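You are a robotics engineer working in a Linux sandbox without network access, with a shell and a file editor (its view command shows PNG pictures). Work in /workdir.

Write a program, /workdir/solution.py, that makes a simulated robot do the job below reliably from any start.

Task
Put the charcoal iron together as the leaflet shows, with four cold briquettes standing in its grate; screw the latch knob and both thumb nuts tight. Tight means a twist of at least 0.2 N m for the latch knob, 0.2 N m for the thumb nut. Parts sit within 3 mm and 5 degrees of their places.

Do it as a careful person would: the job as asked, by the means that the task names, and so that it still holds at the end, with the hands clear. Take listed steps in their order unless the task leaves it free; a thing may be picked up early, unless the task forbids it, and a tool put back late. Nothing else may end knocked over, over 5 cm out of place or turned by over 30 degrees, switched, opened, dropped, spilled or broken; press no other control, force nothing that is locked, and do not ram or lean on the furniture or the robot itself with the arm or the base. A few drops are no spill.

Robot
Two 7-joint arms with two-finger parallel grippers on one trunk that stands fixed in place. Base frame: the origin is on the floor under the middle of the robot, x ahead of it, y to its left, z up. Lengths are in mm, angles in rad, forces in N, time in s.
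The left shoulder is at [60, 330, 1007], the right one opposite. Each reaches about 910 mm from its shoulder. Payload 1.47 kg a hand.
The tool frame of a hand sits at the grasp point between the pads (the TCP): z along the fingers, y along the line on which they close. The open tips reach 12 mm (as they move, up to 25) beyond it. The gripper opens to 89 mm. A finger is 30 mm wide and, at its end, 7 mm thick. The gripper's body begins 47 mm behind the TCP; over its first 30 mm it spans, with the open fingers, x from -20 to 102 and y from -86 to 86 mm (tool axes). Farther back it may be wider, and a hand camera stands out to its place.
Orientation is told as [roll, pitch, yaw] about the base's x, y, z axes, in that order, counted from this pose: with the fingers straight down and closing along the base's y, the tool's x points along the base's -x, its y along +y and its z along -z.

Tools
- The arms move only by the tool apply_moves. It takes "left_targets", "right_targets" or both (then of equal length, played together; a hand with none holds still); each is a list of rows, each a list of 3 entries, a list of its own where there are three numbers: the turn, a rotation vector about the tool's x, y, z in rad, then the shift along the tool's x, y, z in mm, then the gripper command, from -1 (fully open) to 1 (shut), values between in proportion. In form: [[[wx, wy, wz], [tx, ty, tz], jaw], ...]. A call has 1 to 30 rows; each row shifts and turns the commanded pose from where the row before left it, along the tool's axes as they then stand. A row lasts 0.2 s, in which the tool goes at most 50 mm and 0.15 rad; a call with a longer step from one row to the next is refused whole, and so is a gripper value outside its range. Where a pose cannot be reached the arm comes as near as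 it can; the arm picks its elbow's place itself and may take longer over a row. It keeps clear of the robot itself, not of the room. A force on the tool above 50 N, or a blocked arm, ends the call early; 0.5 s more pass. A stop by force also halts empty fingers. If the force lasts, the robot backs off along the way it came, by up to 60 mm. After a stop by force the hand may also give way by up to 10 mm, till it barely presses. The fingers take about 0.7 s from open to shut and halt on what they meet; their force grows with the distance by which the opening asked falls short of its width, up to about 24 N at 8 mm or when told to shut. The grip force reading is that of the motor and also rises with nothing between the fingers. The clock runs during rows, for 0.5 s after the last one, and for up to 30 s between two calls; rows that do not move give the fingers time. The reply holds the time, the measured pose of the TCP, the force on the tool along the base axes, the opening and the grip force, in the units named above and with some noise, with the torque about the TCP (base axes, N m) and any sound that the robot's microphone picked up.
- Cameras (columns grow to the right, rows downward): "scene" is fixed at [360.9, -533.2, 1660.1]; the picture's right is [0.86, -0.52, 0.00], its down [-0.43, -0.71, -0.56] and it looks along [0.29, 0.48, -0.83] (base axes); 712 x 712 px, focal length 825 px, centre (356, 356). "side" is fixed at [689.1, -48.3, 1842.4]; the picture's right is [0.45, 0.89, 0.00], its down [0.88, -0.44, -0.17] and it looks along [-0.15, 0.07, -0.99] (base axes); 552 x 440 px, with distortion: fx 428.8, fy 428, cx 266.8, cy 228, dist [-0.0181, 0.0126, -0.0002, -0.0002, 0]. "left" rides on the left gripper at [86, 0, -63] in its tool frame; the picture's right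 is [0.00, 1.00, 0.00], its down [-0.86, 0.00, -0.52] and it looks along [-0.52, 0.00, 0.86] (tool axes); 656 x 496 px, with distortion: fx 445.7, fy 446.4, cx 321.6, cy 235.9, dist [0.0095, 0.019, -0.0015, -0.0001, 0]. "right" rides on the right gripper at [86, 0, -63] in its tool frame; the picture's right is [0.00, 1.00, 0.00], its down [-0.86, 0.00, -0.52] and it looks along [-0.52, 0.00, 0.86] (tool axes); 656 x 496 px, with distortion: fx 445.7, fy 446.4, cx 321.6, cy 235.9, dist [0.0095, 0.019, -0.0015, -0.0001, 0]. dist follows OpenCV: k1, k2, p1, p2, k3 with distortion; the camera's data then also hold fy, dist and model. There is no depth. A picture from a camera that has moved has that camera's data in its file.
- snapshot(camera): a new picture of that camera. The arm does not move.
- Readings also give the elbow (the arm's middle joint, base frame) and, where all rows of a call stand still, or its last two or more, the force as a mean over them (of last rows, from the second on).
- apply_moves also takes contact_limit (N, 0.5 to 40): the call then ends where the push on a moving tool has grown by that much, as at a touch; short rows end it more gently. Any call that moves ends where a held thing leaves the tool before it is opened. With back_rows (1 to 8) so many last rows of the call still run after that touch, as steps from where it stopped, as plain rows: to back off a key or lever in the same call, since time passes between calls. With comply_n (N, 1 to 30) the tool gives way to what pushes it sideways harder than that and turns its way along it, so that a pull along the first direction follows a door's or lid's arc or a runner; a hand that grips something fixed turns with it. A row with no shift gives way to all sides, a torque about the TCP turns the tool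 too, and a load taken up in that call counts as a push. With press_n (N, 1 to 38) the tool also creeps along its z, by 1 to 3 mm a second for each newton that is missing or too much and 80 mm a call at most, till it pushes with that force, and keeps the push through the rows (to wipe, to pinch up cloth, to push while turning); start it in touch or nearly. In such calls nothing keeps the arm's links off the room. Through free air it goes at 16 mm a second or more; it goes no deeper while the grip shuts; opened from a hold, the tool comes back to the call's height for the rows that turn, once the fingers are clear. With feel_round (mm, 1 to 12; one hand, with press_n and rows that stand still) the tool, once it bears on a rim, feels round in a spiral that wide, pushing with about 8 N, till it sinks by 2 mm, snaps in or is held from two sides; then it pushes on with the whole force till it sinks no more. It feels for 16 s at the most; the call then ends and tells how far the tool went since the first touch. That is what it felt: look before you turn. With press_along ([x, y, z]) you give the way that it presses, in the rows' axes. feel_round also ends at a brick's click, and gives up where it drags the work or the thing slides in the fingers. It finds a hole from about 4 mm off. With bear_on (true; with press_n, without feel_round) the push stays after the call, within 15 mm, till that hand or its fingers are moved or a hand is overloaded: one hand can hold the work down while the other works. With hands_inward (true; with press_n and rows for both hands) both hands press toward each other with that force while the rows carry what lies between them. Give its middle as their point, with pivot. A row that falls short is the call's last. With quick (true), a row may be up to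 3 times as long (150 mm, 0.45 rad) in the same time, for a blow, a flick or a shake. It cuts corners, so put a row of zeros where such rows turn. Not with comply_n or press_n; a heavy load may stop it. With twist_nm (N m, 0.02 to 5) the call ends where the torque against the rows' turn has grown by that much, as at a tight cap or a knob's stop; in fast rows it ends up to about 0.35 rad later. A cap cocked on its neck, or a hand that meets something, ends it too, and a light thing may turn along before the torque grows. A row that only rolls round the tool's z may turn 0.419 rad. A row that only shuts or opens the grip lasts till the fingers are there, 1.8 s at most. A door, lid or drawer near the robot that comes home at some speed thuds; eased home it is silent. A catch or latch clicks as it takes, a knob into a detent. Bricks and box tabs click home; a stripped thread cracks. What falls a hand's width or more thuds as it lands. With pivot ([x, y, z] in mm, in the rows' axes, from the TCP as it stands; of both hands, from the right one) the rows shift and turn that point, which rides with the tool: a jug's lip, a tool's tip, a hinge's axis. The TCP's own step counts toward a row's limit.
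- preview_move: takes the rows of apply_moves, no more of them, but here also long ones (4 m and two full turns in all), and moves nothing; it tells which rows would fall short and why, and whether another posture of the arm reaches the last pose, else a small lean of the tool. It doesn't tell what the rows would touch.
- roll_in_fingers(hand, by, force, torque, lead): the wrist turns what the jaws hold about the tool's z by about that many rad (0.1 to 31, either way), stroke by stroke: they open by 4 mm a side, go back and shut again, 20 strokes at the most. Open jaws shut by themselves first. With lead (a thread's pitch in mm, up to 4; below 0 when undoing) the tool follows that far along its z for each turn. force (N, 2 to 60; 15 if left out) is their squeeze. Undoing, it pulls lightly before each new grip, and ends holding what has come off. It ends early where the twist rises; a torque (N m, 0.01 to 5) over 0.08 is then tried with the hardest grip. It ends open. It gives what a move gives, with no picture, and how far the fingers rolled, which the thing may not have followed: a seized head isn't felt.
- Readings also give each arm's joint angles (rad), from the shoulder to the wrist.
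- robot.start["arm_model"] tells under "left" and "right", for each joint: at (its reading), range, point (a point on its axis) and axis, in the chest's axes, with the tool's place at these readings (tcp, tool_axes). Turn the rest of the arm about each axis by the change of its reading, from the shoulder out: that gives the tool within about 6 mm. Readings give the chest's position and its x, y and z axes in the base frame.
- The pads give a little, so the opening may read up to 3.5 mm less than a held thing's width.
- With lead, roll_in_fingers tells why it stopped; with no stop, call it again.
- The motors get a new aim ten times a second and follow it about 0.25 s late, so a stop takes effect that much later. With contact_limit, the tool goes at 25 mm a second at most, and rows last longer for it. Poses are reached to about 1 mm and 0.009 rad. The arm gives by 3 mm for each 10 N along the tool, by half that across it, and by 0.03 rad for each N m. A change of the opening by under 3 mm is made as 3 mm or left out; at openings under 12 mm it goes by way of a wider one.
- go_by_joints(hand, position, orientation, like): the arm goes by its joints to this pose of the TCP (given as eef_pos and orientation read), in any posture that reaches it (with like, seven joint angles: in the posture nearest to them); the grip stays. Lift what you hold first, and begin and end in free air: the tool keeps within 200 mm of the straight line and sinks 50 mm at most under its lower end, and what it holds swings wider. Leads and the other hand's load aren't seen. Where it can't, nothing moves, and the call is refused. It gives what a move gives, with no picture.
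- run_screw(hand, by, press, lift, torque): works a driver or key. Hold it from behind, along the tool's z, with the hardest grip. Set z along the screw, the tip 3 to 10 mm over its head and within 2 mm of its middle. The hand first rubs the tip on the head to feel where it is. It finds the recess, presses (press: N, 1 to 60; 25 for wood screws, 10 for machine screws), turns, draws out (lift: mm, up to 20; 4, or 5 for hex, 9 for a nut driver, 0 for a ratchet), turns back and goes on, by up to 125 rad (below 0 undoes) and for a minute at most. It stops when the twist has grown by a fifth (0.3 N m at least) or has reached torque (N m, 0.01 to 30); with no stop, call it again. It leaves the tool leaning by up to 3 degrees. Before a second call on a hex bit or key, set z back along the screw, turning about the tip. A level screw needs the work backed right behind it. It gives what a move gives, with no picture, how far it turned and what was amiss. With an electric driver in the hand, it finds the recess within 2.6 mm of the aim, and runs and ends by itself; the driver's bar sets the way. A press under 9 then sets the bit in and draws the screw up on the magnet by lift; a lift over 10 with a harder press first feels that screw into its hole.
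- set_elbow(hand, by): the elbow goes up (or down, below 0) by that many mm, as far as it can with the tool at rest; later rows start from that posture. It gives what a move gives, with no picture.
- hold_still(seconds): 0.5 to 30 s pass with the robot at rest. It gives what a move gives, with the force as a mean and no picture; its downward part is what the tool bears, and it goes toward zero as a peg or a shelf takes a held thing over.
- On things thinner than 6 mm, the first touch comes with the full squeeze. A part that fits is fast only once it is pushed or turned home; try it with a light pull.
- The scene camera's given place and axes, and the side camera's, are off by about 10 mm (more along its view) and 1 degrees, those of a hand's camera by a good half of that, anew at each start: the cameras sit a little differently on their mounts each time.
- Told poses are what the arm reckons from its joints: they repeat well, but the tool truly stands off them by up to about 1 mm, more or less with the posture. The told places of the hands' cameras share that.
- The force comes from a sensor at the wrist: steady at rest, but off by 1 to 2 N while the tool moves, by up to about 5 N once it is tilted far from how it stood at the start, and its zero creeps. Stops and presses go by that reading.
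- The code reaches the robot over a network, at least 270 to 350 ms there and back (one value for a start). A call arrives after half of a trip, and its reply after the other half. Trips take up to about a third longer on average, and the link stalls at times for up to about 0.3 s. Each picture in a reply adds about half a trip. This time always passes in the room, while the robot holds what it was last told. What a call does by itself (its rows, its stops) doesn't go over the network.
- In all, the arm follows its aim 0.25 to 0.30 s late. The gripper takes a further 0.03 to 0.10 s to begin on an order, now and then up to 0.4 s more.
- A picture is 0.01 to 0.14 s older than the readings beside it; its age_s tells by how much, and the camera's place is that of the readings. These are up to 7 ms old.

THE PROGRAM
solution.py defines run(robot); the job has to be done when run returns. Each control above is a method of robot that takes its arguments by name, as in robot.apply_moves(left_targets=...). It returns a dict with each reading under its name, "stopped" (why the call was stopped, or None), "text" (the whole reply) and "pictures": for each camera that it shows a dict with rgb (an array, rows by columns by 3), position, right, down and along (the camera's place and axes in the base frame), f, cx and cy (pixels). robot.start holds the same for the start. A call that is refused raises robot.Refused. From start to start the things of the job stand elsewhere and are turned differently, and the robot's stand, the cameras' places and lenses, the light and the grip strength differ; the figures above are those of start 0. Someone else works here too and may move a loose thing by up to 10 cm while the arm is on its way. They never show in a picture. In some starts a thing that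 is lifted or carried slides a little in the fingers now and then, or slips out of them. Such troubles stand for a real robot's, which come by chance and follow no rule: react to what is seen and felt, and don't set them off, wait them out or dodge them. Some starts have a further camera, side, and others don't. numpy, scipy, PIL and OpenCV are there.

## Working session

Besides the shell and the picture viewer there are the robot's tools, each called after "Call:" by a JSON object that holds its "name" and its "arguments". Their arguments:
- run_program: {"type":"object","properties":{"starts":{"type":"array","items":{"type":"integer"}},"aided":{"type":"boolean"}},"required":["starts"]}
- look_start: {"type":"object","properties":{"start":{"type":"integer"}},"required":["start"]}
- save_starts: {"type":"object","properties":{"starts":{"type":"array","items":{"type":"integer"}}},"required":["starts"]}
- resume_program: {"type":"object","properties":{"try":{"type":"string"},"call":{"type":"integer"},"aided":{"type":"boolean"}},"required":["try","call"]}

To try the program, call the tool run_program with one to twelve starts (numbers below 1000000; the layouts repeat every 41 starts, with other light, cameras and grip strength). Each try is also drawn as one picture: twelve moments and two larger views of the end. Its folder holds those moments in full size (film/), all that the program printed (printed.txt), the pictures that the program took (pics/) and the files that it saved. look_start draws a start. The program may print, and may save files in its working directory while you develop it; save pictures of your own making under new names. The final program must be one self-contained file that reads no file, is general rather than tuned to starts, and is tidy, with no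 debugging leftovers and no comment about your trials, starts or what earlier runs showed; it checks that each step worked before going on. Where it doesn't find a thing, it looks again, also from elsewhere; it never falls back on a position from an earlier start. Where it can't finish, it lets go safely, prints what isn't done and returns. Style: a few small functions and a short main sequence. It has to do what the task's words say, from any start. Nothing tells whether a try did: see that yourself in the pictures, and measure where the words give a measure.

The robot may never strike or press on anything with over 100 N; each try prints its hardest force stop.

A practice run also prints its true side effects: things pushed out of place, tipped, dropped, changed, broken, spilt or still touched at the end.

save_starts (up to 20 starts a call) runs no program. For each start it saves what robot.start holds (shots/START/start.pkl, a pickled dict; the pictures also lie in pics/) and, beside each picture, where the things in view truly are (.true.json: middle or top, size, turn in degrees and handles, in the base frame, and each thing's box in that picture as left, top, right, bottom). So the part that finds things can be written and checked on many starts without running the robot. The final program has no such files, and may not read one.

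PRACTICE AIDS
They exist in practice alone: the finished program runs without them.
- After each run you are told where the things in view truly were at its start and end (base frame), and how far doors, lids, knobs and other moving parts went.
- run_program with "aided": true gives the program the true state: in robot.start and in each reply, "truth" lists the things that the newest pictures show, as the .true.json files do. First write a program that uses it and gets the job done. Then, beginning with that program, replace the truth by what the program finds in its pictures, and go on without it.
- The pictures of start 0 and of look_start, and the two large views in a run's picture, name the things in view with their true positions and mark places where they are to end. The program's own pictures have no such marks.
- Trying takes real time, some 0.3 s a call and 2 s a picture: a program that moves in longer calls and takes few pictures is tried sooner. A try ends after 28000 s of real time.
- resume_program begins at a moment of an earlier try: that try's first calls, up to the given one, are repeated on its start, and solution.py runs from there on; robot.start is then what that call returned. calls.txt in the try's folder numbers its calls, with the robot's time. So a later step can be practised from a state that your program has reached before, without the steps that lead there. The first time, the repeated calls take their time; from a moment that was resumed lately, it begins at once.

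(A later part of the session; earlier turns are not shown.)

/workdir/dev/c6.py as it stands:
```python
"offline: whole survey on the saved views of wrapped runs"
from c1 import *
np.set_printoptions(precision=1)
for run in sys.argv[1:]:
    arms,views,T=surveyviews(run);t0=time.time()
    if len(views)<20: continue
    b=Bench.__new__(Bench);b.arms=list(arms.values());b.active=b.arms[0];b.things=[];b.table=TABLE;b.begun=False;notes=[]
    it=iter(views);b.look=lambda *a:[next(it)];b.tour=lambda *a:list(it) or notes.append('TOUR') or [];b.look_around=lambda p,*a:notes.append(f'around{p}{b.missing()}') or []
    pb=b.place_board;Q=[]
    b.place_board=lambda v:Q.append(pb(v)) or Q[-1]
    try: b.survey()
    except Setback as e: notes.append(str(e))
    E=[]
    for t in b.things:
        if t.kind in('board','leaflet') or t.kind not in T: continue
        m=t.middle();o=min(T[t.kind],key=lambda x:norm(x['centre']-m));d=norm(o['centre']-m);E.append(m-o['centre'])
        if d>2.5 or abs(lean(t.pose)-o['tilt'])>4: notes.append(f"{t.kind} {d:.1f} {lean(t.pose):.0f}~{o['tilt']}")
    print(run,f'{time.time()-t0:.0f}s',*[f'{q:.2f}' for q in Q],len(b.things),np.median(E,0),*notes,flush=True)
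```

View /workdir/view/v2.png

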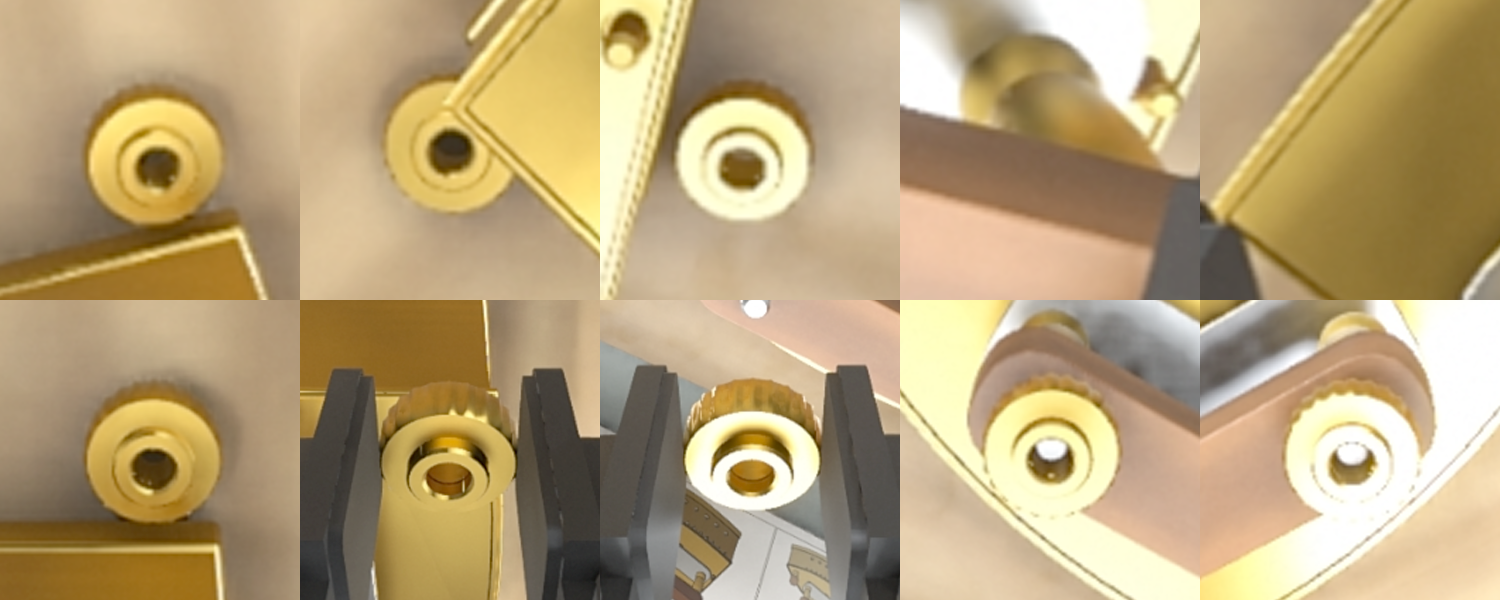

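```bash
pgrep -af c6.py; tail -5 /tmp/c6a.txt /tmp/c6b.txt; cd /workdir; wc -l dev/src/*.py
```

```text
  187 dev/src/1_geometry.py
  164 dev/src/2_models.py
  229 dev/src/3_vision.py
  206 dev/src/4_finding.py
  249 dev/src/5_arm.py
  195 dev/src/6_planning.py
  199 dev/src/7_bench.py
  377 dev/src/8_steps.py
 1806 total
```

```bash
cd /workdir; cat dev/src/8_*.py
```

```text
# ---------------------------------------------------------------- handling the parts

Step = namedtuple("Step", "kind host seat entry thread")
STEPS = [Step("grate", "body", at(-19, 0, 12), RIM - 15, 0),
         *[Step("briquette", "grate", at(x, 0, 8), 5, 0) for x in RINGS],
         Step("lid", "body", at(z=RIM), 15, 0),
         Step("knob", "lid", at(NOSE_STUD, 0, LID_THICKNESS), 5, 7),
         Step("shield", "lid", at(np.mean(LID_STUDS), 0, 16), STUD_TOP - 16, 0),
         *[Step("pillar", "lid", at(x, 0, 19), STUD_TOP - 19, 0) for x in LID_STUDS],
         Step("handle", "lid", at(np.mean(LID_STUDS), 0, 64), STUD_TOP - 64, 0),
         *[Step("nut", "lid", at(x, 0, 86), 5, 7) for x in LID_STUDS]]
PITCH, TIGHT = 1.25, 0.2
TURNING_HEIGHTS = {"knob": 24.5, "nut": 3}


def seat_of(bench, step, raised=0):
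    return bench.named(step.host)[0].pose @ step.seat @ at(z=raised)


def slides(arm, view):
    """How the load may sit by now, as (pose, axes, spread along them, doubt): as before, sunk, swung or shifted anyhow."""
    place, pinch = view.tool @ inv(arm.grasp), view.tool @ at(z=tip(arm.width) - 5)
    ray = moved(place, arm.load.shape.middle) - view.pose[:3, 3]
    yield place, view.tool, (0.8, 0.8, 0.8, 0.8), 0
    for down in (-view.tool[2, :3], -arm.taken[2, :3]):
        axes = view.tool @ spun("y", np.degrees(np.arctan2(down[0], down[2])))
        if abs(axes[:3, 2] @ ray) < 0.9 * norm(ray):
            yield from ((at(*sunk * axes[:3, 2]) @ place, axes, (0.6, 3, 0.8, 0.8), 0.06) for sunk in (4, 9))
    for turn in (5, -5, 10, -10, 16, -16):
        yield pinch @ spun("y", turn) @ inv(pinch) @ place, view.tool, (0.8, 0.8, 2, 0.8), 0.1
    for turn in (3, -3, 7, -7) if arm.load.kind == "lid" else ():
        yield pinch @ spun("z", turn) @ inv(pinch) @ place, view.tool, (0.8, 0.8, 2, 2), 0.1
    for x, z in itertools.product((0, 5, -5), (0, 6)):
        yield pinch @ at(x, 0, z) @ inv(pinch) @ place, view.tool, (2, 2, 5, 0.8), 0.2


def check_load(arm):
    """Fits how the part sits between the fingers. Gives the view, in a list; an empty one if nothing fits."""
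    part, view, rated = arm.load, arm.snap(), []
    for guess, axes, (across, along, swing, twist), doubt in slides(arm, view):
        spread = np.r_[across, 0.4, along, np.radians([0.5, swing, twist])]
        guess = fit(part.shape, guess, [view], [], (14, 9, 6, 4, 3, 3), spread, axes)
        rated.append((support(part.shape, guess, [view], []) - doubt, guess))
    quality, part.pose = max(rated, key=lambda pair: pair[0])
    if quality < 0.18:
        return []
    arm.grasp = inv(part.pose) @ view.tool
    return [view]


def pick(bench, part, hop):
    """Takes a part, after a close look at it."""
    arm, grasp, part.pose = hop.arm, hop.grasp, hop.source
    bench.use(arm)
    roomy = bench.room(part).gaps(part.pose @ grasp, swept(hop.width), 2)[0] > 0.7
    arm.grip(round(hop.width + (PLAY if roomy else LEAST_PLAY)))
    arm.hover(part.pose @ grasp, bench.wary_room(moved(part.pose, part.shape.corners)[:, 2].max() - bench.table))
    tilt = 0.2 if lean(part.pose) % 90 < 1 or lean(part.pose) % 90 > 89 else 3
    place, quality = bench.refit(part, [arm.snap()], spreads(3, 0.4, tilt, 4), widely=True)
    astray = norm(moved(place, part.shape.middle) - part.middle()) > 3
    if quality < (SURE if astray else 0.2):
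        bench.search(part)
        raise Setback(f"the {part.kind} is not where it was")
    part.pose, tool = place, place @ grasp
    if astray and np.isinf(options([arm], part.kind, place[None], hop.width, grasp[None], bench.room(part)).min()):
        raise Setback(f"the {part.kind} has moved")
    between_fingers = (0, 0, 1) - tool[2, 1] * tool[:3, 1]
    arm.move(at(*between_fingers / between_fingers[2] * (arm.tool()[2, 3] - tool[2, 3] - 10)) @ tool)
    if not arm.move(tool, stride=5, contact_limit=6) and arm.tool()[2, 3] > tool[2, 3] + 2:
        raise Setback(f"the fingers met something above the {part.kind}")
    shallow = moved(grasp, np.array([0, 0, tip(hop.width)]))[2] > -1 or bench.room(part).gaps(tool, swept(hop.width), 0)[0] < 2.2
    if part.kind == "lid" or part.kind == "shield" and shallow:
        arm.move(at(z=-5) @ tool, stride=1, contact_limit=3)
    arm.grip(0)
    if not -4 < arm.width - hop.width < 2.5:
        arm.grip(round(max(arm.width, hop.width) + LEAST_PLAY))
        arm.withdraw(bench.room())
        bench.search(part)
        raise Setback(f"the {part.kind} is not rightly between the fingers")
    bench.things.remove(part)
    arm.load, arm.span, arm.taken = part, hop.width, arm.tool()
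    arm.grasp = grasp @ at(*(inv(tool) @ arm.taken)[:3, 3] * (1, 0, 1))
    arm.withdraw(bench.room())
    if not check_load(arm):
        raise Setback(f"the {part.kind} hangs askew in the fingers")


def carry(bench, arm, targets):
    """Brings the load over the handiest of some poses, and gives that one."""
    room = bench.room()
    costs = options([arm], arm.load.kind, targets, arm.span, arm.grasp[None], room).ravel()
    if np.isinf(costs.min()):
        raise Setback(f"the {arm.load.kind} cannot be set down as it is held")
    arm.hover(targets[costs.argmin()] @ arm.grasp, room)
    return targets[costs.argmin()]


def lower(arm, target, entry):
    """Lowers the load into a seat that begins so far above the target. Tells whether it went home."""
    def height():
        return (arm.tool() @ inv(arm.grasp))[2, 3] - target[2, 3]

    if not arm.move(at(z=entry + 6) @ target @ arm.grasp, stride=5, contact_limit=8):
        return False
    unguided = entry < 8 or arm.load.kind == "grate"
    if arm.move(at(z=-5 if unguided else entry - 10) @ target @ arm.grasp, stride=3, contact_limit=4) and unguided:
        return False
    for manner in ({"comply_n": 2}, {"feel_round": 4}):
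        if height() > max(entry - 5, 1.8):
            arm.press(0.8, press_n=6, **manner)
    if entry > 8 and height() < entry - 2:
        for force in (6, 8, 12):
            if height() > 1.5:
                arm.press(min(1.5 + height() / 14, 6), press_n=force, comply_n=2)
    return -5 < height() < (4.5 if entry > 8 else 2.4)


def release(bench, arm):
    part, arm.load = arm.load, None
    part.pose = arm.tool() @ inv(arm.grasp)
    arm.grip(round(arm.span + LEAST_PLAY + 1))
    bench.things.append(part)
    arm.withdraw(bench.room())
    return part


def set_down(bench, arm, targets):
    """Puts the load on the board or the table, and looks how it has come to rest."""
    target = carry(bench, arm, targets)
    doubt = 3 if check_load(arm) else 20
    arm.move(at(z=doubt + 3) @ target @ arm.grasp, stride=15)
    arm.move(at(z=-doubt) @ target @ arm.grasp, stride=3, contact_limit=3)
    part = release(bench, arm)
    views = bench.look_around(part.middle(), 240, bench.room(), 2)
    place, quality = bench.refit(part, views, spreads(5, 2, 6, 10), widely=True)
    if quality < SURE:
        return bench.search(part)
    part.pose = settled(part.kind, place, views, screens_for(bench.things, part), bench.room(part))


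def draw_out(bench, part):
    """Draws a flat part that cannot be gripped into the open, and finds it again. Tells whether there was a way."""
    cost, *way = min(drags(bench.arms, part, bench.room(part)), key=lambda option: option[0], default=[np.inf])
    if np.isinf(cost):
        return False
    arm, tool, shift = way
    bench.use(arm)
    arm.grip(0)
    arm.hover(tool, bench.room())
    arm.move(at(z=-5) @ tool, stride=4, contact_limit=3)
    arm.play([(np.eye(4), 0)] * 6 + arm.steps_to(shift @ arm.aimed(), stride=5), press_n=8)
    arm.withdraw(bench.room())
    bench.search(part)
    return True


def fetch(bench, step):
    """Picks a loose part for a step, by way of the board if it has to be turned or handed over. Gives the arm."""
    board = bench.named("board")[0].pose
    for awkward in (45, 45, 99, 99, 99):
        if step.kind in bench.missing():
            bench.complete([])
        seats = alike(step.kind, seat_of(bench, step, step.thread))
        parts = [(part, bench.room(part)) for part in bench.next_parts(step.kind)]
        hops = [(best_hop(bench.arms, step.kind, part.pose, seats, room), part, True) for part, room in parts]
        if min(hop.cost for hop, *_ in hops) > 16:
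            hops += [(detour(bench.arms, part, seats, board, room), part, False) for part, room in parts]
        if min(hop.cost for hop, *_ in hops) > awkward:
            hops += [(escape(bench.arms, part, board, room), part, False) for part, room in parts]
        hop, part, direct = min(hops, key=lambda option: option[0].cost)
        if hop.cost > awkward and step.kind in ("shield", "handle") and draw_out(bench, part):
            continue
        if not hop.arm:
            break
        pick(bench, part, hop)
        if direct:
            return hop.arm
        set_down(bench, hop.arm, alike(step.kind, hop.target))
    raise Setback(f"there is no way to bring the {step.kind} to its seat")


def insert(bench, arm, step):
    """Puts the load in its seat and lets go."""
    host, = bench.named(step.host)
    target = carry(bench, arm, alike(step.kind, seat_of(bench, step, step.thread)))
    for _ in range(3):
        views = check_load(arm)
        if not views:
            raise Setback(f"the {step.kind} has shifted in the fingers")
        seen = bench.refit(host, views, spreads(0.7, 0.4, 0.05, 0.2), screens_for([arm.load]))[0]
        if lower(arm, at(*(seen @ inv(host.pose) @ target - target)[:2, 3]) @ target, step.entry):
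            return release(bench, arm)
        arm.withdraw(bench.room())
    raise Setback(f"the {step.kind} does not go into its seat")


def sits(bench, part, step, raised=0):
    """Looks at a part from two sides, and tells whether it is in its seat, or up to so far above it."""
    like = alike(part.kind, seat_of(bench, step))
    turn = inv(seat_of(bench, step)) @ like[np.argmax(like[:, :3, 0] @ part.pose[:3, 0])]
    views = bench.look_around(part.middle(), 220 + part.shape.radius / 2, bench.room(), 2)
    sighted, rated = None if part.kind == "lid" else bench.sight_iron(views), []
    sighted = np.eye(4) if sighted is None else sighted
    for height in {0, raised / 2, raised}:
        part.pose = sighted @ seat_of(bench, step, height) @ turn
        rated.append(bench.refit(part, views, spreads(2, 2, 3, 2)))
    seen, quality = max(rated, key=lambda pair: pair[1])
    error = vector(inv(sighted @ seat_of(bench, step) @ turn) @ seen) * (1, 1, 1, 1, 1, part.kind not in ROUND_PARTS)
    part.pose = seat_of(bench, step) @ turn @ pose((*error[:2], np.clip(error[2], 0, raised)), (0, 0, error[5]))
    return quality > 0.25 and norm(error[:2]) < 3 and -4 < error[2] < raised + 3 and np.degrees(norm(error[3:])) < 5


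def regrip(arm, tool, kind, free):
    """Opens, rolls back to a pose and shuts again. Gives that pose, moved toward where the force is as with free fingers."""
    roll = np.degrees(vector(inv(arm.aimed()) @ tool)[5])
    back = [(np.eye(4), opening(kind))] + [(spun("z", roll / 8), opening(kind))] * 8
    shift = inv(arm.aimed() @ spun("z", roll)) @ tool
    arm.play(back + [(shift, opening(kind)), (np.eye(4), opening(kind)), (np.eye(4), 0)])
    if abs(arm.width - GRIPS[kind][0]) > 4:
        raise Setback(f"the {kind} is not between the fingers")
    across = arm.told[:3, 1]
    return at(*np.clip(0.08 * (arm.force - free) @ across, -0.6, 0.6) * across) @ tool


def greatest_twist(arm, zero):
    """Turns on in small steps, until the twist is well above the one asked for."""
    twist = 0
    for _ in range(18):
        arm.play([(spun("z", 1.8), 0)])
        twist = max(twist, arm.torque[2] - zero)
        if twist > 1.5 * TIGHT:
            break
    return twist


def tighten(arm, tool, half, kind):
    """Turns a part on in strokes about a pose. Gives the greatest twist that it has borne.

    If the fingers slip before the twist is well above the one asked for, further strokes draw the part tighter.
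    """
    start, free, zero, twist = tool @ spun("z", -half), arm.force, arm.torque[2], 0
    stroke = [(at(z=PITCH * half / 180), 0)] + [(spun("z", 2 * half / (half // 4)), 0)] * int(half // 4)
    for _ in range(int(9 * 180 / half) + 4):
        start = regrip(arm, start, kind, free)
        if not arm.play(stroke, twist_nm=0.16):
            start = regrip(arm, start, kind, free)
            twist = greatest_twist(arm, zero)
        if twist > TIGHT / 2:
            break
    if not TIGHT / 2 < twist < 1.5 * TIGHT:
        return twist
    for _ in range(int(600 / half)):
        start = regrip(arm, start, kind, free)
        arm.play(stroke)
    regrip(arm, start, kind, free)
    return max(twist, greatest_twist(arm, zero))


def screw(bench, part, step):
    """Turns a part down its stud until it is tight."""
    height = seat_of(bench, step)[2, 3] + TURNING_HEIGHTS[part.kind]
    tool = at(*part.pose[:2, 3], height) @ DOWNWARD @ at(z=-tip(GRIPS[part.kind][0]))
    arm, tool, half = stroke_window(bench.arms, part.kind, tool, bench.room(part))
    bench.use(arm)
    arm.grip(opening(part.kind))
    arm.hover(tool, bench.room())
    place, quality = bench.refit(part, [arm.snap()], spreads(1, 0.4, 0.1, 1))
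    tool = at(*(place - part.pose)[:2, 3] * (quality > 0.4)) @ tool
    if not arm.move(tool, stride=5, contact_limit=6):
        raise Setback(f"the fingers met something beside the {part.kind}")
    twist = tighten(arm, tool, half, part.kind)
    arm.grip(opening(part.kind))
    arm.withdraw(bench.room())
    if twist < TIGHT or not sits(bench, part, step):
        raise Setback(f"the {part.kind} is not screwed home")


def unload(bench, arm):
    """Puts the load down: a round part on a free spot if that can be done, anything else where it was taken."""
    part, room = arm.load, bench.room()
    spots = free_spots(bench.named("board")[0].pose, part.shape.radius, room)[:5] if part.kind in ROUND_PARTS else []
    for places in [standing_at(spot) for spot in spots] + [lying_at(spot, part.kind) for spot in spots]:
        if np.isfinite(options([arm], part.kind, places, arm.span, arm.grasp[None], room).min()):
            return set_down(bench, arm, places)
    arm.hover(arm.taken, room)
    arm.move(at(z=5) @ arm.taken, stride=5, contact_limit=10)
    arm.move(at(z=-3) @ arm.taken, stride=3, contact_limit=3)
    bench.search(release(bench, arm))


def recover(bench):
    """After a setback: puts down what is held, frees the hand and finds what was lost."""
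    arm = bench.active
    part = arm.load
    if arm.lost_load():
        arm.load, part.pose = None, at(*(arm.tool() - arm.taken)[:2, 3]) @ arm.taken @ inv(arm.grasp)
        arm.withdraw(bench.room())
        return bench.search(part)
    if not part and arm.opening == 0:
        arm.grip(arm.width + PLAY)
    arm.withdraw(bench.room())
    if part:
        unload(bench, arm)


def confirm(bench, part, step):
    """Makes sure that a part is in its seat; if it isn't, finds out where it is."""
    if not any(sits(bench, part, step, step.thread) for _ in range(2)):
        bench.search(part)
        raise Setback(f"the {step.kind} is not in its seat")
    part.loose, part.step = False, step


def steps_left(bench):
    return [step for step in STEPS if not any(part.step is step and part.done for part in bench.things)]


def carry_out(bench, step, setbacks):
    """Does what is left of one step of the leaflet."""
    if setbacks:
        recover(bench)
    if setbacks or step is STEPS[0]:
        bench.check_iron()
    if setbacks % 4 == 3:
        bench.review()
    if step.kind == ("briquette" if setbacks else "lid"):
        for briquette in [part for part in bench.named("briquette") if part.done]:
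            confirm(bench, briquette, briquette.step)
    begun = [part for part in bench.things if part.step is step]
    part = begun[0] if begun else insert(bench, fetch(bench, step), step)
    confirm(bench, part, step)
    if step.thread:
        screw(bench, part, step)
    part.done = True


def assemble(bench):
    """Works through the leaflet, trying each step again after setbacks."""
    bench.begun, setbacks = True, 0
    for _ in range(5 * len(STEPS)):
        if not steps_left(bench) or setbacks == 12:
            return
        try:
            carry_out(bench, steps_left(bench)[0], setbacks)
            setbacks = 0
            for arm in bench.arms:
                arm.tried.clear()
        except Setback as setback:
            print(f"Setback: {setback}.")
            setbacks += 1


def clear_hands(bench):
    """Puts down whatever is still held, and moves both arms away."""
    for _ in range(3):
        try:
            if bench.active.load or bench.active.opening == 0:
                recover(bench)
            for arm in bench.arms:
                bench.park(arm)
            return
        except Setback as setback:
            print(f"Setback: {setback}.")


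def run(robot):
    bench = Bench(robot)
    try:
        bench.survey()
    except Setback as setback:
        print(f"Setback: {setback}.")
    if bench.named("body"):
        assemble(bench)
    clear_hands(bench)
    left = ", ".join(step.kind for step in steps_left(bench))
    print(f"Not done: {left}." if left else "The iron is put together.")
```

```bash
cd /workdir; tail -n 5 /tmp/c6a.txt; tail -n 5 /tmp/c6b.txt; wc -l /tmp/c6a.txt /tmp/c6b.txt; cat dev/src/7_*.py; cat dev/src/4_*.py
```

```text
038_start174 69s 0.74 0.75 16 [-0.3 -0.3 -0.3]
038_start168 68s 0.78 0.75 16 [-0.2 -0.   0.2]
032_start139 70s 0.79 0.76 16 [ 0.1  0.2 -0. ]
032_start132 77s 0.62 0.67 16 [-0.4 -0.1 -0.5]
032_start129 103s 0.71 0.75 16 [-0.3  0.2 -0.2]
038_start170 70s 0.72 0.76 16 [-0.1  0.5  0.1]
038_start165 74s 0.67 0.69 16 [-0.4  0.2 -0.6]
032_start137 74s 0.73 0.66 16 [-0.4  1.2 -0.1]
032_start131 84s 0.80 0.76 16 [-0.3 -0.  -1.1]
032_start127 94s 0.76 0.77 15 [-0.1  0.1 -0.1] around[ 757.5 -446.1  749.2]{'briquette': 1} TOUR TOUR TOUR not found: briquette
  11 /tmp/c6a.txt
  11 /tmp/c6b.txt
  22 total

# ---------------------------------------------------------------- keeping track of the things

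PARTS = {"body": 1, "lid": 1, "grate": 1, "shield": 1, "handle": 1, **ROUND_PARTS}
TOUR = [(-110, 400, 250, 31, 320), (100, 400, 200, 31, 320), (130, 220, 180, 40, 300), (-110, 220, 150, 31, 310),
        (0, 350, 100, 15, 330), (130, 80, 110, 35, 300), (0, 0, 90, 5, 290), (-130, 50, 130, 31, 300),
        (0, 0, 180, 55, 280), (0, 0, 230, 31, 250), (0, 130, 280, 10, 320), (240, 110, 180, 55, 480)]


class Bench:
    """The two arms, and the things on the table as far as they are known."""

    def __init__(self, robot):
        self.arms = [Arm(robot, name) for name in ("left", "right")]
        self.active = self.arms[0]
        self.things, self.table, self.begun = [], TABLE, False

    def named(self, kind):
        return [thing for thing in self.things if thing.kind == kind]

    def missing(self):
        held = [arm.load.kind for arm in self.arms if arm.load]
        counts = {kind: count - len(self.named(kind)) - held.count(kind) for kind, count in PARTS.items()}
        return {kind: count for kind, count in counts.items() if count}

    def room(self, *left_out):
        return Room(self.table, [thing for thing in self.things if thing not in left_out])

    def wary_room(self, height=120):
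        """A room that allows for parts up to that height whose places are not known."""
        return Room(self.table + height, self.things)

    def park(self, arm):
        if norm(arm.tool()[:3, 3] - arm.rest[:3, 3]) > 20:
            arm.visit(arm.rest, self.wary_room())

    def use(self, arm):
        """Gets the other arm out of this one's way."""
        self.active = arm
        self.park(self.arms[arm is self.arms[0]])

    def look(self, point, yaw, tilt, distance, room, arms=None):
        """A view of a point from about that direction, in a list; an empty one if there is no way there."""
        ways = [(arm, *arm.viewpoint(point, yaw, tilt, distance, room)) for arm in arms or self.arms]
        arm, cost, tool, joints = min(ways, key=lambda way: way[1] + 2 * (way[0] is not self.active))
        if np.isinf(cost):
            return []
        self.use(arm)
        try:
            if arm.opening < FULL_WIDTH:
                arm.grip(FULL_WIDTH)
            arm.travel(tool, joints, room)
        except Setback:
            return []
        return [arm.snap()]

    def look_around(self, point, distance, room, count=3):
        arm = self.active
        yaw, turn = heading(arm.tool() @ DOWNWARD), -120 * np.sign(arm.joints[6] * arm.chain(arm.joints)[2][0, 6, 2])
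        return [view for k in range(count) for view in self.look(point, yaw + k * turn, 10, distance, room)]

    def tour(self, spread=1.0, turn=0):
        """Views all over the board and around it."""
        middle, room = self.named("board")[0].pose[:3, 3], self.wary_room()
        return [view for arm in sorted(self.arms, key=lambda arm: arm is not self.active) for x, y, yaw, tilt, distance in TOUR
                for view in self.look(middle + (spread * x, spread * y * arm.side, 0), yaw * arm.side + turn, tilt, distance, room, [arm])]

    def place_board(self, views):
        """Finds the board and calibrates the arms on it, from several first guesses. Gives how well the views bear that out."""
        rated, places = [], likely_places("board", views, TABLE + BOARD_THICKNESS, [], 3)
        for place, reaches in itertools.product(places, ((48, 32, 20, 12, 6), (24, 16, 10, 6))):
            board = Thing("board", place if place[0, 1] > 0 else place @ spun("z", 180))
            set_calibrations(self.arms, np.zeros((2, 12)), views)
            calibrate(self.arms, [board], views, reaches)
            qualities = [support(board.shape, board.pose, [view for view in views if view.arm is arm], []) for arm in self.arms]
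            rated.append((min(qualities), board, [arm.calibration for arm in self.arms]))
        if not rated:
            return 0
        quality, board, calibrations = max(rated, key=lambda option: option[0])
        set_calibrations(self.arms, calibrations, views)
        self.things = [board, Thing("leaflet", board.pose @ at(0, 195, -BOARD_THICKNESS))]
        return quality

    def find_board(self):
        """Looks for the board from above, and then all over it. Gives the views."""
        views = []
        for x in (480, 380, 600):
            for arm in sorted(self.arms, key=lambda arm: arm is not self.active):
                views += self.look(np.array([x, 250 * arm.side, TABLE]), 270 * arm.side, 31, 480, self.wary_room(), [arm])
            if self.place_board(views) > 0.4:
                break
        for least, manner in ((0.45, (1, 0)), (0.3, (0.8, -40))) if self.things else ():
            views += self.tour(*manner)
            if self.place_board(views) > least:
                return views
        raise Setback("the board is not to be seen")

    def survey(self):
        """Finds the board, the leaflet and the parts, and calibrates the arms on them."""
        views = self.find_board()
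        board, leaflet = self.things
        self.table = board.pose[2, 3] - BOARD_THICKNESS
        self.things = [board]
        self.spot(views, [kind for kind in PARTS if kind not in ROUND_PARTS])
        calibrate(self.arms, self.things, views, (6, 4, 3))
        self.table = board.pose[2, 3] - BOARD_THICKNESS
        for thing in self.things[1:]:
            thing.pose = settled(thing.kind, thing.pose, views, screens_for(self.things, thing), self.room(thing))
        leaflet.pose = leaflet_place(board.pose, views, screens_for(self.things))
        self.things.append(leaflet)
        self.complete(views)

    def spot(self, views, kinds, hunches=(), least=SURE):
        """Adds the missing parts of these kinds that the views show. Gives the doubtful places."""
        doubtful = []
        for kind, count in self.missing().items():
            if kind in kinds:
                for quality, place in candidates(kind, count, views, self.things, self.room(), hunches, self.begun):
                    if quality > least:
                        self.things.append(Thing(kind, place))
                    else:
                        doubtful.append(place)
        return doubtful

    def complete(self, views, hunches=()):
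        """Looks closer, and then from elsewhere, until no part is missing."""
        close = []
        for least, elsewhere in ((0.45, None), (0.41, (1, 0)), (0.39, (1.3, 40)), (0.37, (0.8, -40))):
            for place in self.spot((self.tour(*elsewhere) if elsewhere else views) + close, PARTS, hunches):
                close, hunches = close[-6:] + self.look_around(place[:3, 3], 260, self.wary_room()), [*hunches, place]
                self.spot(close, PARTS, [place], least)
            if not self.missing():
                return
        raise Setback(f"not found: {', '.join(self.missing())}")

    def search(self, part):
        """Finds a part again that is not where it was taken to be."""
        self.things = [thing for thing in self.things if thing is not part]
        self.complete(self.look_around(part.middle(), 340, self.wary_room()), [part.pose])

    def refit(self, thing, views, spread, held=(), widely=False):
        """A thing's pose by fresh views, and how well they bear it out."""
        screens, rated = screens_for(self.things, thing) + list(held), []
        guesses = [thing.pose] + ([scan(thing.kind, thing.pose, views, screens, self.room(thing))[1]] if widely else [])
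        for guess in guesses:
            place = fit(thing.shape, guess, views, screens, (12, 8, 5, 3, 3), spread)
            rated.append((place, support(thing.shape, place, views, screens) - 0.05 * (guess is not thing.pose)))
        return max(rated, key=lambda pair: pair[1])

    def iron(self):
        """The body, and the parts that have been put on it."""
        return [thing for thing in self.things if thing.kind in PARTS and not thing.loose]

    def next_parts(self, kind):
        """The loose parts of a kind; those that lie in or on the iron come before all others."""
        body, = self.named("body")
        loose = [part for part in self.named(kind) if part.loose]
        return [part for part in loose if (np.abs(moved(inv(body.pose), part.middle())[:2]) < (125, 55)).all()] or loose

    def follow(self, anchor, seen):
        """Moves the iron over the board to where one of its parts is seen, if that is truly elsewhere."""
        middle = at(*anchor.middle())
        nudge = vector(inv(middle) @ seen @ inv(anchor.pose) @ middle) * (1, 1, 0, 0, 0, 1)
        if norm(nudge[:3]) + 100 * abs(nudge[5]) > 2.2:
            for thing in self.iron():
                thing.pose = middle @ pose(nudge[:3], nudge[3:]) @ inv(middle) @ thing.pose

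    def sight_iron(self, views):
        """How the views show the iron, as a move from where it is taken to be; None if they don't show it there."""
        anchor = max(self.iron(), key=lambda thing: (thing.kind == "lid", thing.kind == "body"))
        seen, quality = self.refit(anchor, views, spreads(3, 2, 0.5, 1.5))
        if quality < 0.25:
            return None
        if quality > 0.4:
            self.follow(anchor, seen)
        return seen @ inv(anchor.pose)

    def check_iron(self):
        """Makes sure where the iron stands, and looks for it further afield if it has been moved."""
        body, = self.named("body")
        others = [thing for thing in self.things if thing not in self.iron()]
        for distance in (300, 400, 340):
            views, before = self.look_around(body.middle(), distance, self.wary_room(190), 2 + (distance > 300)), body.pose
            if self.sight_iron(views) is not None:
                return
            for _, place in candidates("body", 1, views, others, Room(self.table, others), [before]):
                self.follow(body, place)
                if self.sight_iron(views) is None:
                    self.follow(body, before)
        raise Setback("the iron is not to be seen")

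    def review(self):
        """Looks over the whole bench again for loose parts that have moved."""
        views = self.tour()
        for part in [thing for thing in self.things if thing.loose]:
            near = nearest_views(part.middle(), views, screens_for(self.things, part), 5)
            if self.refit(part, near, spreads(1, 1, 1, 1))[1] < SURE - 0.1:
                self.things.remove(part)
        self.complete(views)

# ---------------------------------------------------------------- finding things

CELL, SURE = 4, 0.5
GRID = np.stack(np.mgrid[150:1000:CELL, -780:700:CELL], -1).astype(float)
ROUND_PARTS = {"briquette": 4, "knob": 1, "pillar": 2, "nut": 2}
TWO_ENDED = "briquette", "pillar", "shield", "handle"
SLICES = {"board": (WOOD, -1, 0), "body": (BRASS, 40, 40), "lid": (BRASS, 1, 3), "grate": (DARK, 6, 8),
          "shield": (STEEL, 1, 12), "handle": (BROWN, 11, 15), "briquette": (DARK, 20, 3),
          "knob": (BROWN, 27, 6), "pillar": (BRASS, 22, 3), "nut": (BRASS, 7, 3)}


def top_view(views, images, level, screens):
    """For each cell of the grid at that height, the mean of what the views' images hold there."""
    points = np.dstack([GRID, np.full(GRID.shape[:2], level)])
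    total, count = np.full(GRID.shape[:2], 0.1), 1.5
    for view, image in zip(views, images):
        pixels = view.project(moved(inv(view.pose), points))
        shown = sample(view.uncovered(screens), pixels)
        total, count = total + shown * sample(image, pixels), count + shown
    return (total / count).astype(np.float32)


@lru_cache(None)
def template(kind, tilt):
    """Weights on the grid for the rim of a slice through the part, against the ground around it."""
    (material, height, _), shape = SLICES[kind], SHAPES[kind]
    reach = int(shape.radius / CELL) + 6
    x, y = np.mgrid[-reach:reach + 1, -reach:reach + 1] * CELL
    points = moved(at(z=height) @ spun("y", -tilt), np.c_[x.ravel(), y.ravel(), 0 * x.ravel()])
    gaps = shape.gaps(points)[:, shape.colours == material].min(1).reshape(x.shape)
    inside = (gaps < 0) & (cv2.distanceTransform((gaps < 0).astype(np.uint8), cv2.DIST_L2, 3) < 7)
    around = (gaps > 3) & (gaps < 13)
    return (inside / inside.sum() - around / around.sum()).astype(np.float32)


def likely_places(kind, views, level, screens, count):
    """Level poses where a slice through the part suits the top view best."""
    material, height, above = SLICES[kind]
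    shape, seen = SHAPES[kind], top_view(views, [view.materials[material] for view in views], level + above, screens)
    attitudes = [(0, yaw) for yaw in np.arange(0, 180 if kind == "board" else 360, 450 / shape.radius)]
    if kind in ROUND_PARTS:
        attitudes = [(0, 0)] + [(90, yaw) for yaw in range(0, 180, 30)]
    turns, scores = [spun("z", yaw) @ spun("y", tilt) @ at(z=-height) for tilt, yaw in attitudes], []
    for tilt, yaw in attitudes:
        plain = template(kind, tilt)
        turn = cv2.getRotationMatrix2D((len(plain) // 2, len(plain) // 2), yaw, 1)
        scores.append(cv2.filter2D(seen, -1, cv2.warpAffine(plain, turn, plain.shape)))
    best, which = np.max(scores, 0), np.argmax(scores, 0)
    peaks = np.argwhere((best == cv2.dilate(best, np.ones((7, 7)))) & (best > 0.12))
    peaks = sorted(map(tuple, peaks), key=lambda peak: -best[peak])[:count]
    return [at(*GRID[peak], level + above) @ turns[which[peak]] for peak in peaks]


def climb(merit, places, random):
    """Improves many poses by chance steps, dropping the worse ones as it goes. Gives the rest, best first."""
    merits = merit(places)
    for keep, stride in ((10000, 3), (5000, 3), (3000, 2), (2000, 1.5), (1000, 1), (1000, 0.5)):
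        best = np.argsort(-merits)[:keep]
        places, merits = places[best], merits[best]
        for _ in range(15):
            tried = places @ poses(random.normal(0, 2.4 * stride, (keep, 3)), stride * random.normal(0, (0.07, 0.05, 0.03), (keep, 3)))
            gained = merit(tried)
            places[gained > merits], merits = tried[gained > merits], np.maximum(merits, gained)
    return places[np.argsort(-merits)]


def leaning_places(kind, views, table, screens):
    """Poses at any height and slant where a long part's colour and upper edges suit the views best."""
    (material, height, _), weights, edges = SLICES[kind], template(kind, 0), SHAPES[kind].edges
    colours, outlines = (np.dstack([top_view(views, images, table + CELL * k, []) * (k > 0) for k in range(45)])
                         for images in ([view.materials[material] for view in views], [view.strange_edges(screens) for view in views]))
    cells, rim = np.argwhere(weights)[::5], edges["point"][edges["faces"][..., 2].max(1) > 0.7] - (0, 0, height)
    spots, rim = CELL * np.c_[cells - len(weights) // 2, 0 * cells[:, 0]], rim[::len(rim) // 120 + 1]
    corner = np.r_[GRID[0, 0], table]

    def look_up(volume, points, places):
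        indices = (points @ places[:, :3, :3].transpose(0, 2, 1) + places[:, None, :3, 3] - corner) / CELL + 0.5
        return volume.take(np.ravel_multi_index(indices.astype(int).T, volume.shape, mode="clip").T)

    def merit(places):
        return np.concatenate([5 * look_up(colours, spots, some) @ weights[tuple(cells.T)] + look_up(outlines, rim, some).mean(1)
                               for some in np.array_split(places, len(places) // 500)])

    random, odds = np.random.default_rng(0), uniform_filter(outlines, (15, 15, 5)).ravel().astype(float) ** 4
    middles = np.c_[np.unravel_index(random.choice(odds.size, 30000, p=odds / odds.sum()), outlines.shape)]
    turns = Rotation.from_euler("ZYX", random.uniform(-1, 1, (30000, 3)) * (np.pi, 0.6, 0.6)).as_rotvec()
    found = climb(merit, poses(corner + CELL * middles, turns), random) @ at(z=-height)
    return found[apart(found[:, :3, 3], 20)[:10]]


def nearest_views(point, views, screens, count):
    """The closest views that show a point."""
    showing = [view for view in views if view.shows(point[None], screens)[0]]
    return sorted(showing, key=lambda view: norm(view.pose[:3, 3] - point))[:count]


def odd_places(kind, views, others, room):
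    """Where a part may have come to lie by a fall: a round one in or on the iron, a long one leaning on anything."""
    shape, screens = SHAPES[kind], screens_for(others)
    if kind in ROUND_PARTS:
        return [body.pose @ at(x, y, room.height(moved(body.pose, np.array([x, y, 0]))) - body.pose[2, 3])
                for body in others if body.kind == "body" for x in range(-105, 106, 35) for y in (-35, 0, 35)]
    return [fit(shape, place, nearest_views(place[:3, 3], views, [], 5), screens, (20, 16, 12, 9, 7, 5), spreads(15, 15, 20, 15))
            for place in leaning_places(kind, views, room.table, screens)]


def variants(kind, place):
    """Poses to try at a likely place: the ways a round part stands, leans or lies, or small turns."""
    if kind not in ROUND_PARTS:
        return [place @ spun("z", yaw) for yaw in range(-6, 7, 2)]
    pivot, tilts = at(z=SLICES[kind][1]), [(0, 360), (30, 60), (60, 45), (90, 20)] + [(180, 360)] * (kind not in TWO_ENDED)
    return [at(*(place @ pivot)[:3, 3]) @ spun("z", yaw) @ spun("y", tilt) @ inv(pivot)
            for tilt, step in tilts for yaw in range(0, 360, step)]


def scan(kind, place, views, screens, room):
    """Slides a pose over the ground to where its edges best meet those of the views. Gives the score and the pose."""
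    shape, shifts = SHAPES[kind], np.mgrid[-20:21:2, -20:21:2, :1].reshape(3, -1).T.astype(np.float32)
    if kind in ROUND_PARTS:
        corners = moved(place, shape.corners[::3])[:, None] + shifts
        shifts[:, 2] = (room.height(corners) - corners[..., 2]).max(0)
    scores, expected = 0 * shifts[:, 0], 40
    for view in views:
        contours = view.contours(shape, place, screens)
        colours, points, normals, lengths = (array[::len(array) // 50 + 1] for array in contours)
        if len(points):
            strength, fitting = view.responses(colours, view.project(points[:, None] + shifts @ view.pose[:3, :3]), normals, 2)
            scores, expected = scores + lengths @ (strength / (strength + 0.08) * fitting), expected + lengths.sum()
    return scores.max() / expected, at(*shifts[scores.argmax()]) @ place


def best_fit(kind, place, views, screens, room, tries=4):
    """The pose near a likely place that the views bear out best, and its support."""
    shape = SHAPES[kind]
    scanned = sorted((scan(kind, guess, views, screens, room) for guess in variants(kind, place)), key=lambda pair: -pair[0])
    guesses = [place, *(guess for _, guess in scanned[:tries])]
    fitted = [fit(shape, guess, views, screens, (9, 7, 5, 4, 3, 3), spreads(5, 4, 12, 12)) for guess in guesses]
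    return max(((support(shape, guess, views, screens, kind not in ROUND_PARTS), guess) for guess in fitted), key=lambda pair: pair[0])


def settled(kind, place, views, screens, room):
    """Sets a part that nearly stands upright or lies flat exactly so; others stay as they were fitted."""
    shape, is_round = SHAPES[kind], kind in ROUND_PARTS
    if kind in TWO_ENDED and place[2, 2] < 0:
        place = place @ upended(shape)
    if lean(place) < (25 if is_round else 3):
        attitude = spun("z", heading(place))
    elif is_round and lean(place) > 165:
        attitude = spun("y", 180)
    elif is_round and abs(lean(place) - 90) < 6:
        attitude = spun("z", heading(place @ spun("y", -90))) @ spun("y", 90)
    else:
        return place
    level = at(*moved(place, shape.middle)) @ attitude @ at(*-shape.middle)
    gap = room.gaps(level, shape.corners, 0)[0]
    level = at(z=-gap) @ level if abs(gap) < 3 and kind != "grate" else level
    level = fit(shape, level, views, screens, (5, 4, 3), spreads(2, 0.1, 0.05, 2))
    leans = 12 < lean(place) < 25 and support(shape, place, views, screens) > support(shape, level, views, screens) + 0.04
    return place if leans else level


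def upended(shape):
    return at(*shape.middle) @ spun("y", 180) @ at(*-shape.middle)


def possible(shape, place, others):
    """Whether a part can lie there: not in front of the table, and not inside something else."""
    core = moved(place, (shape.edges["point"] + shape.middle) / 2)
    inside = [other.shape.gaps(moved(inv(other.pose), core)).min(1) < -1.5 for other in others]
    return np.any(inside, 0).mean() < 0.1 and moved(inv(others[0].pose), core)[:, 1].mean() > TABLE_FRONT


def rated_places(kind, places, views, others, room, tries=4):
    """The possible poses that the places lead to, as (support, pose)."""
    shape, screens = SHAPES[kind], screens_for(others)
    for place in places:
        near = nearest_views(moved(place, shape.middle) + (0, 0, 10), views, screens, 5)
        if len(near) > 1:
            quality, place = best_fit(kind, place, near, screens, room, tries)
            place = settled(kind, place, near, screens, room)
            if possible(shape, place, others):
                yield quality, place


def candidates(kind, count, views, others, room, hunches=(), fallen=False):
    """Up to so many places apart from one another that look like the part, as (support, pose), best first."""
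    def best():
        rated.sort(key=lambda pair: -pair[0])
        return [rated[k] for k in apart([moved(place, SHAPES[kind].middle) for _, place in rated], 18)[:count]]

    covering = screens_for(thing for thing in others if thing.kind != "board")
    places = [*hunches, *likely_places(kind, views, room.table + BOARD_THICKNESS, covering, 2 * count + 3)]
    rated = list(rated_places(kind, places, views, others, room))
    if fallen and views and sum(quality > SURE for quality, _ in best()) < count:
        rated += rated_places(kind, odd_places(kind, views, others, room), views, others, room, 36)
    return best()


def leaflet_place(board, views, screens):
    """Where the leaflet stands behind the board."""
    shape, foot = SHAPES["leaflet"], board @ at(0, 225, -BOARD_THICKNESS)
    guesses = [foot @ at(x, y) @ spun("z", yaw) for x in (-30, 0, 30) for y in range(-40, 41, 16) for yaw in (-8, -3, 3, 8)]
    views = sorted(views, key=lambda view: -len(view.contours(shape, foot, screens)[0]))[:4]
    guesses = [fit(shape, guess, views, screens, (20, 12, 8, 4), spreads(20, 1, 0.2, 5)) for guess in guesses]
    return max(guesses, key=lambda guess: support(shape, guess, views, screens))
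```

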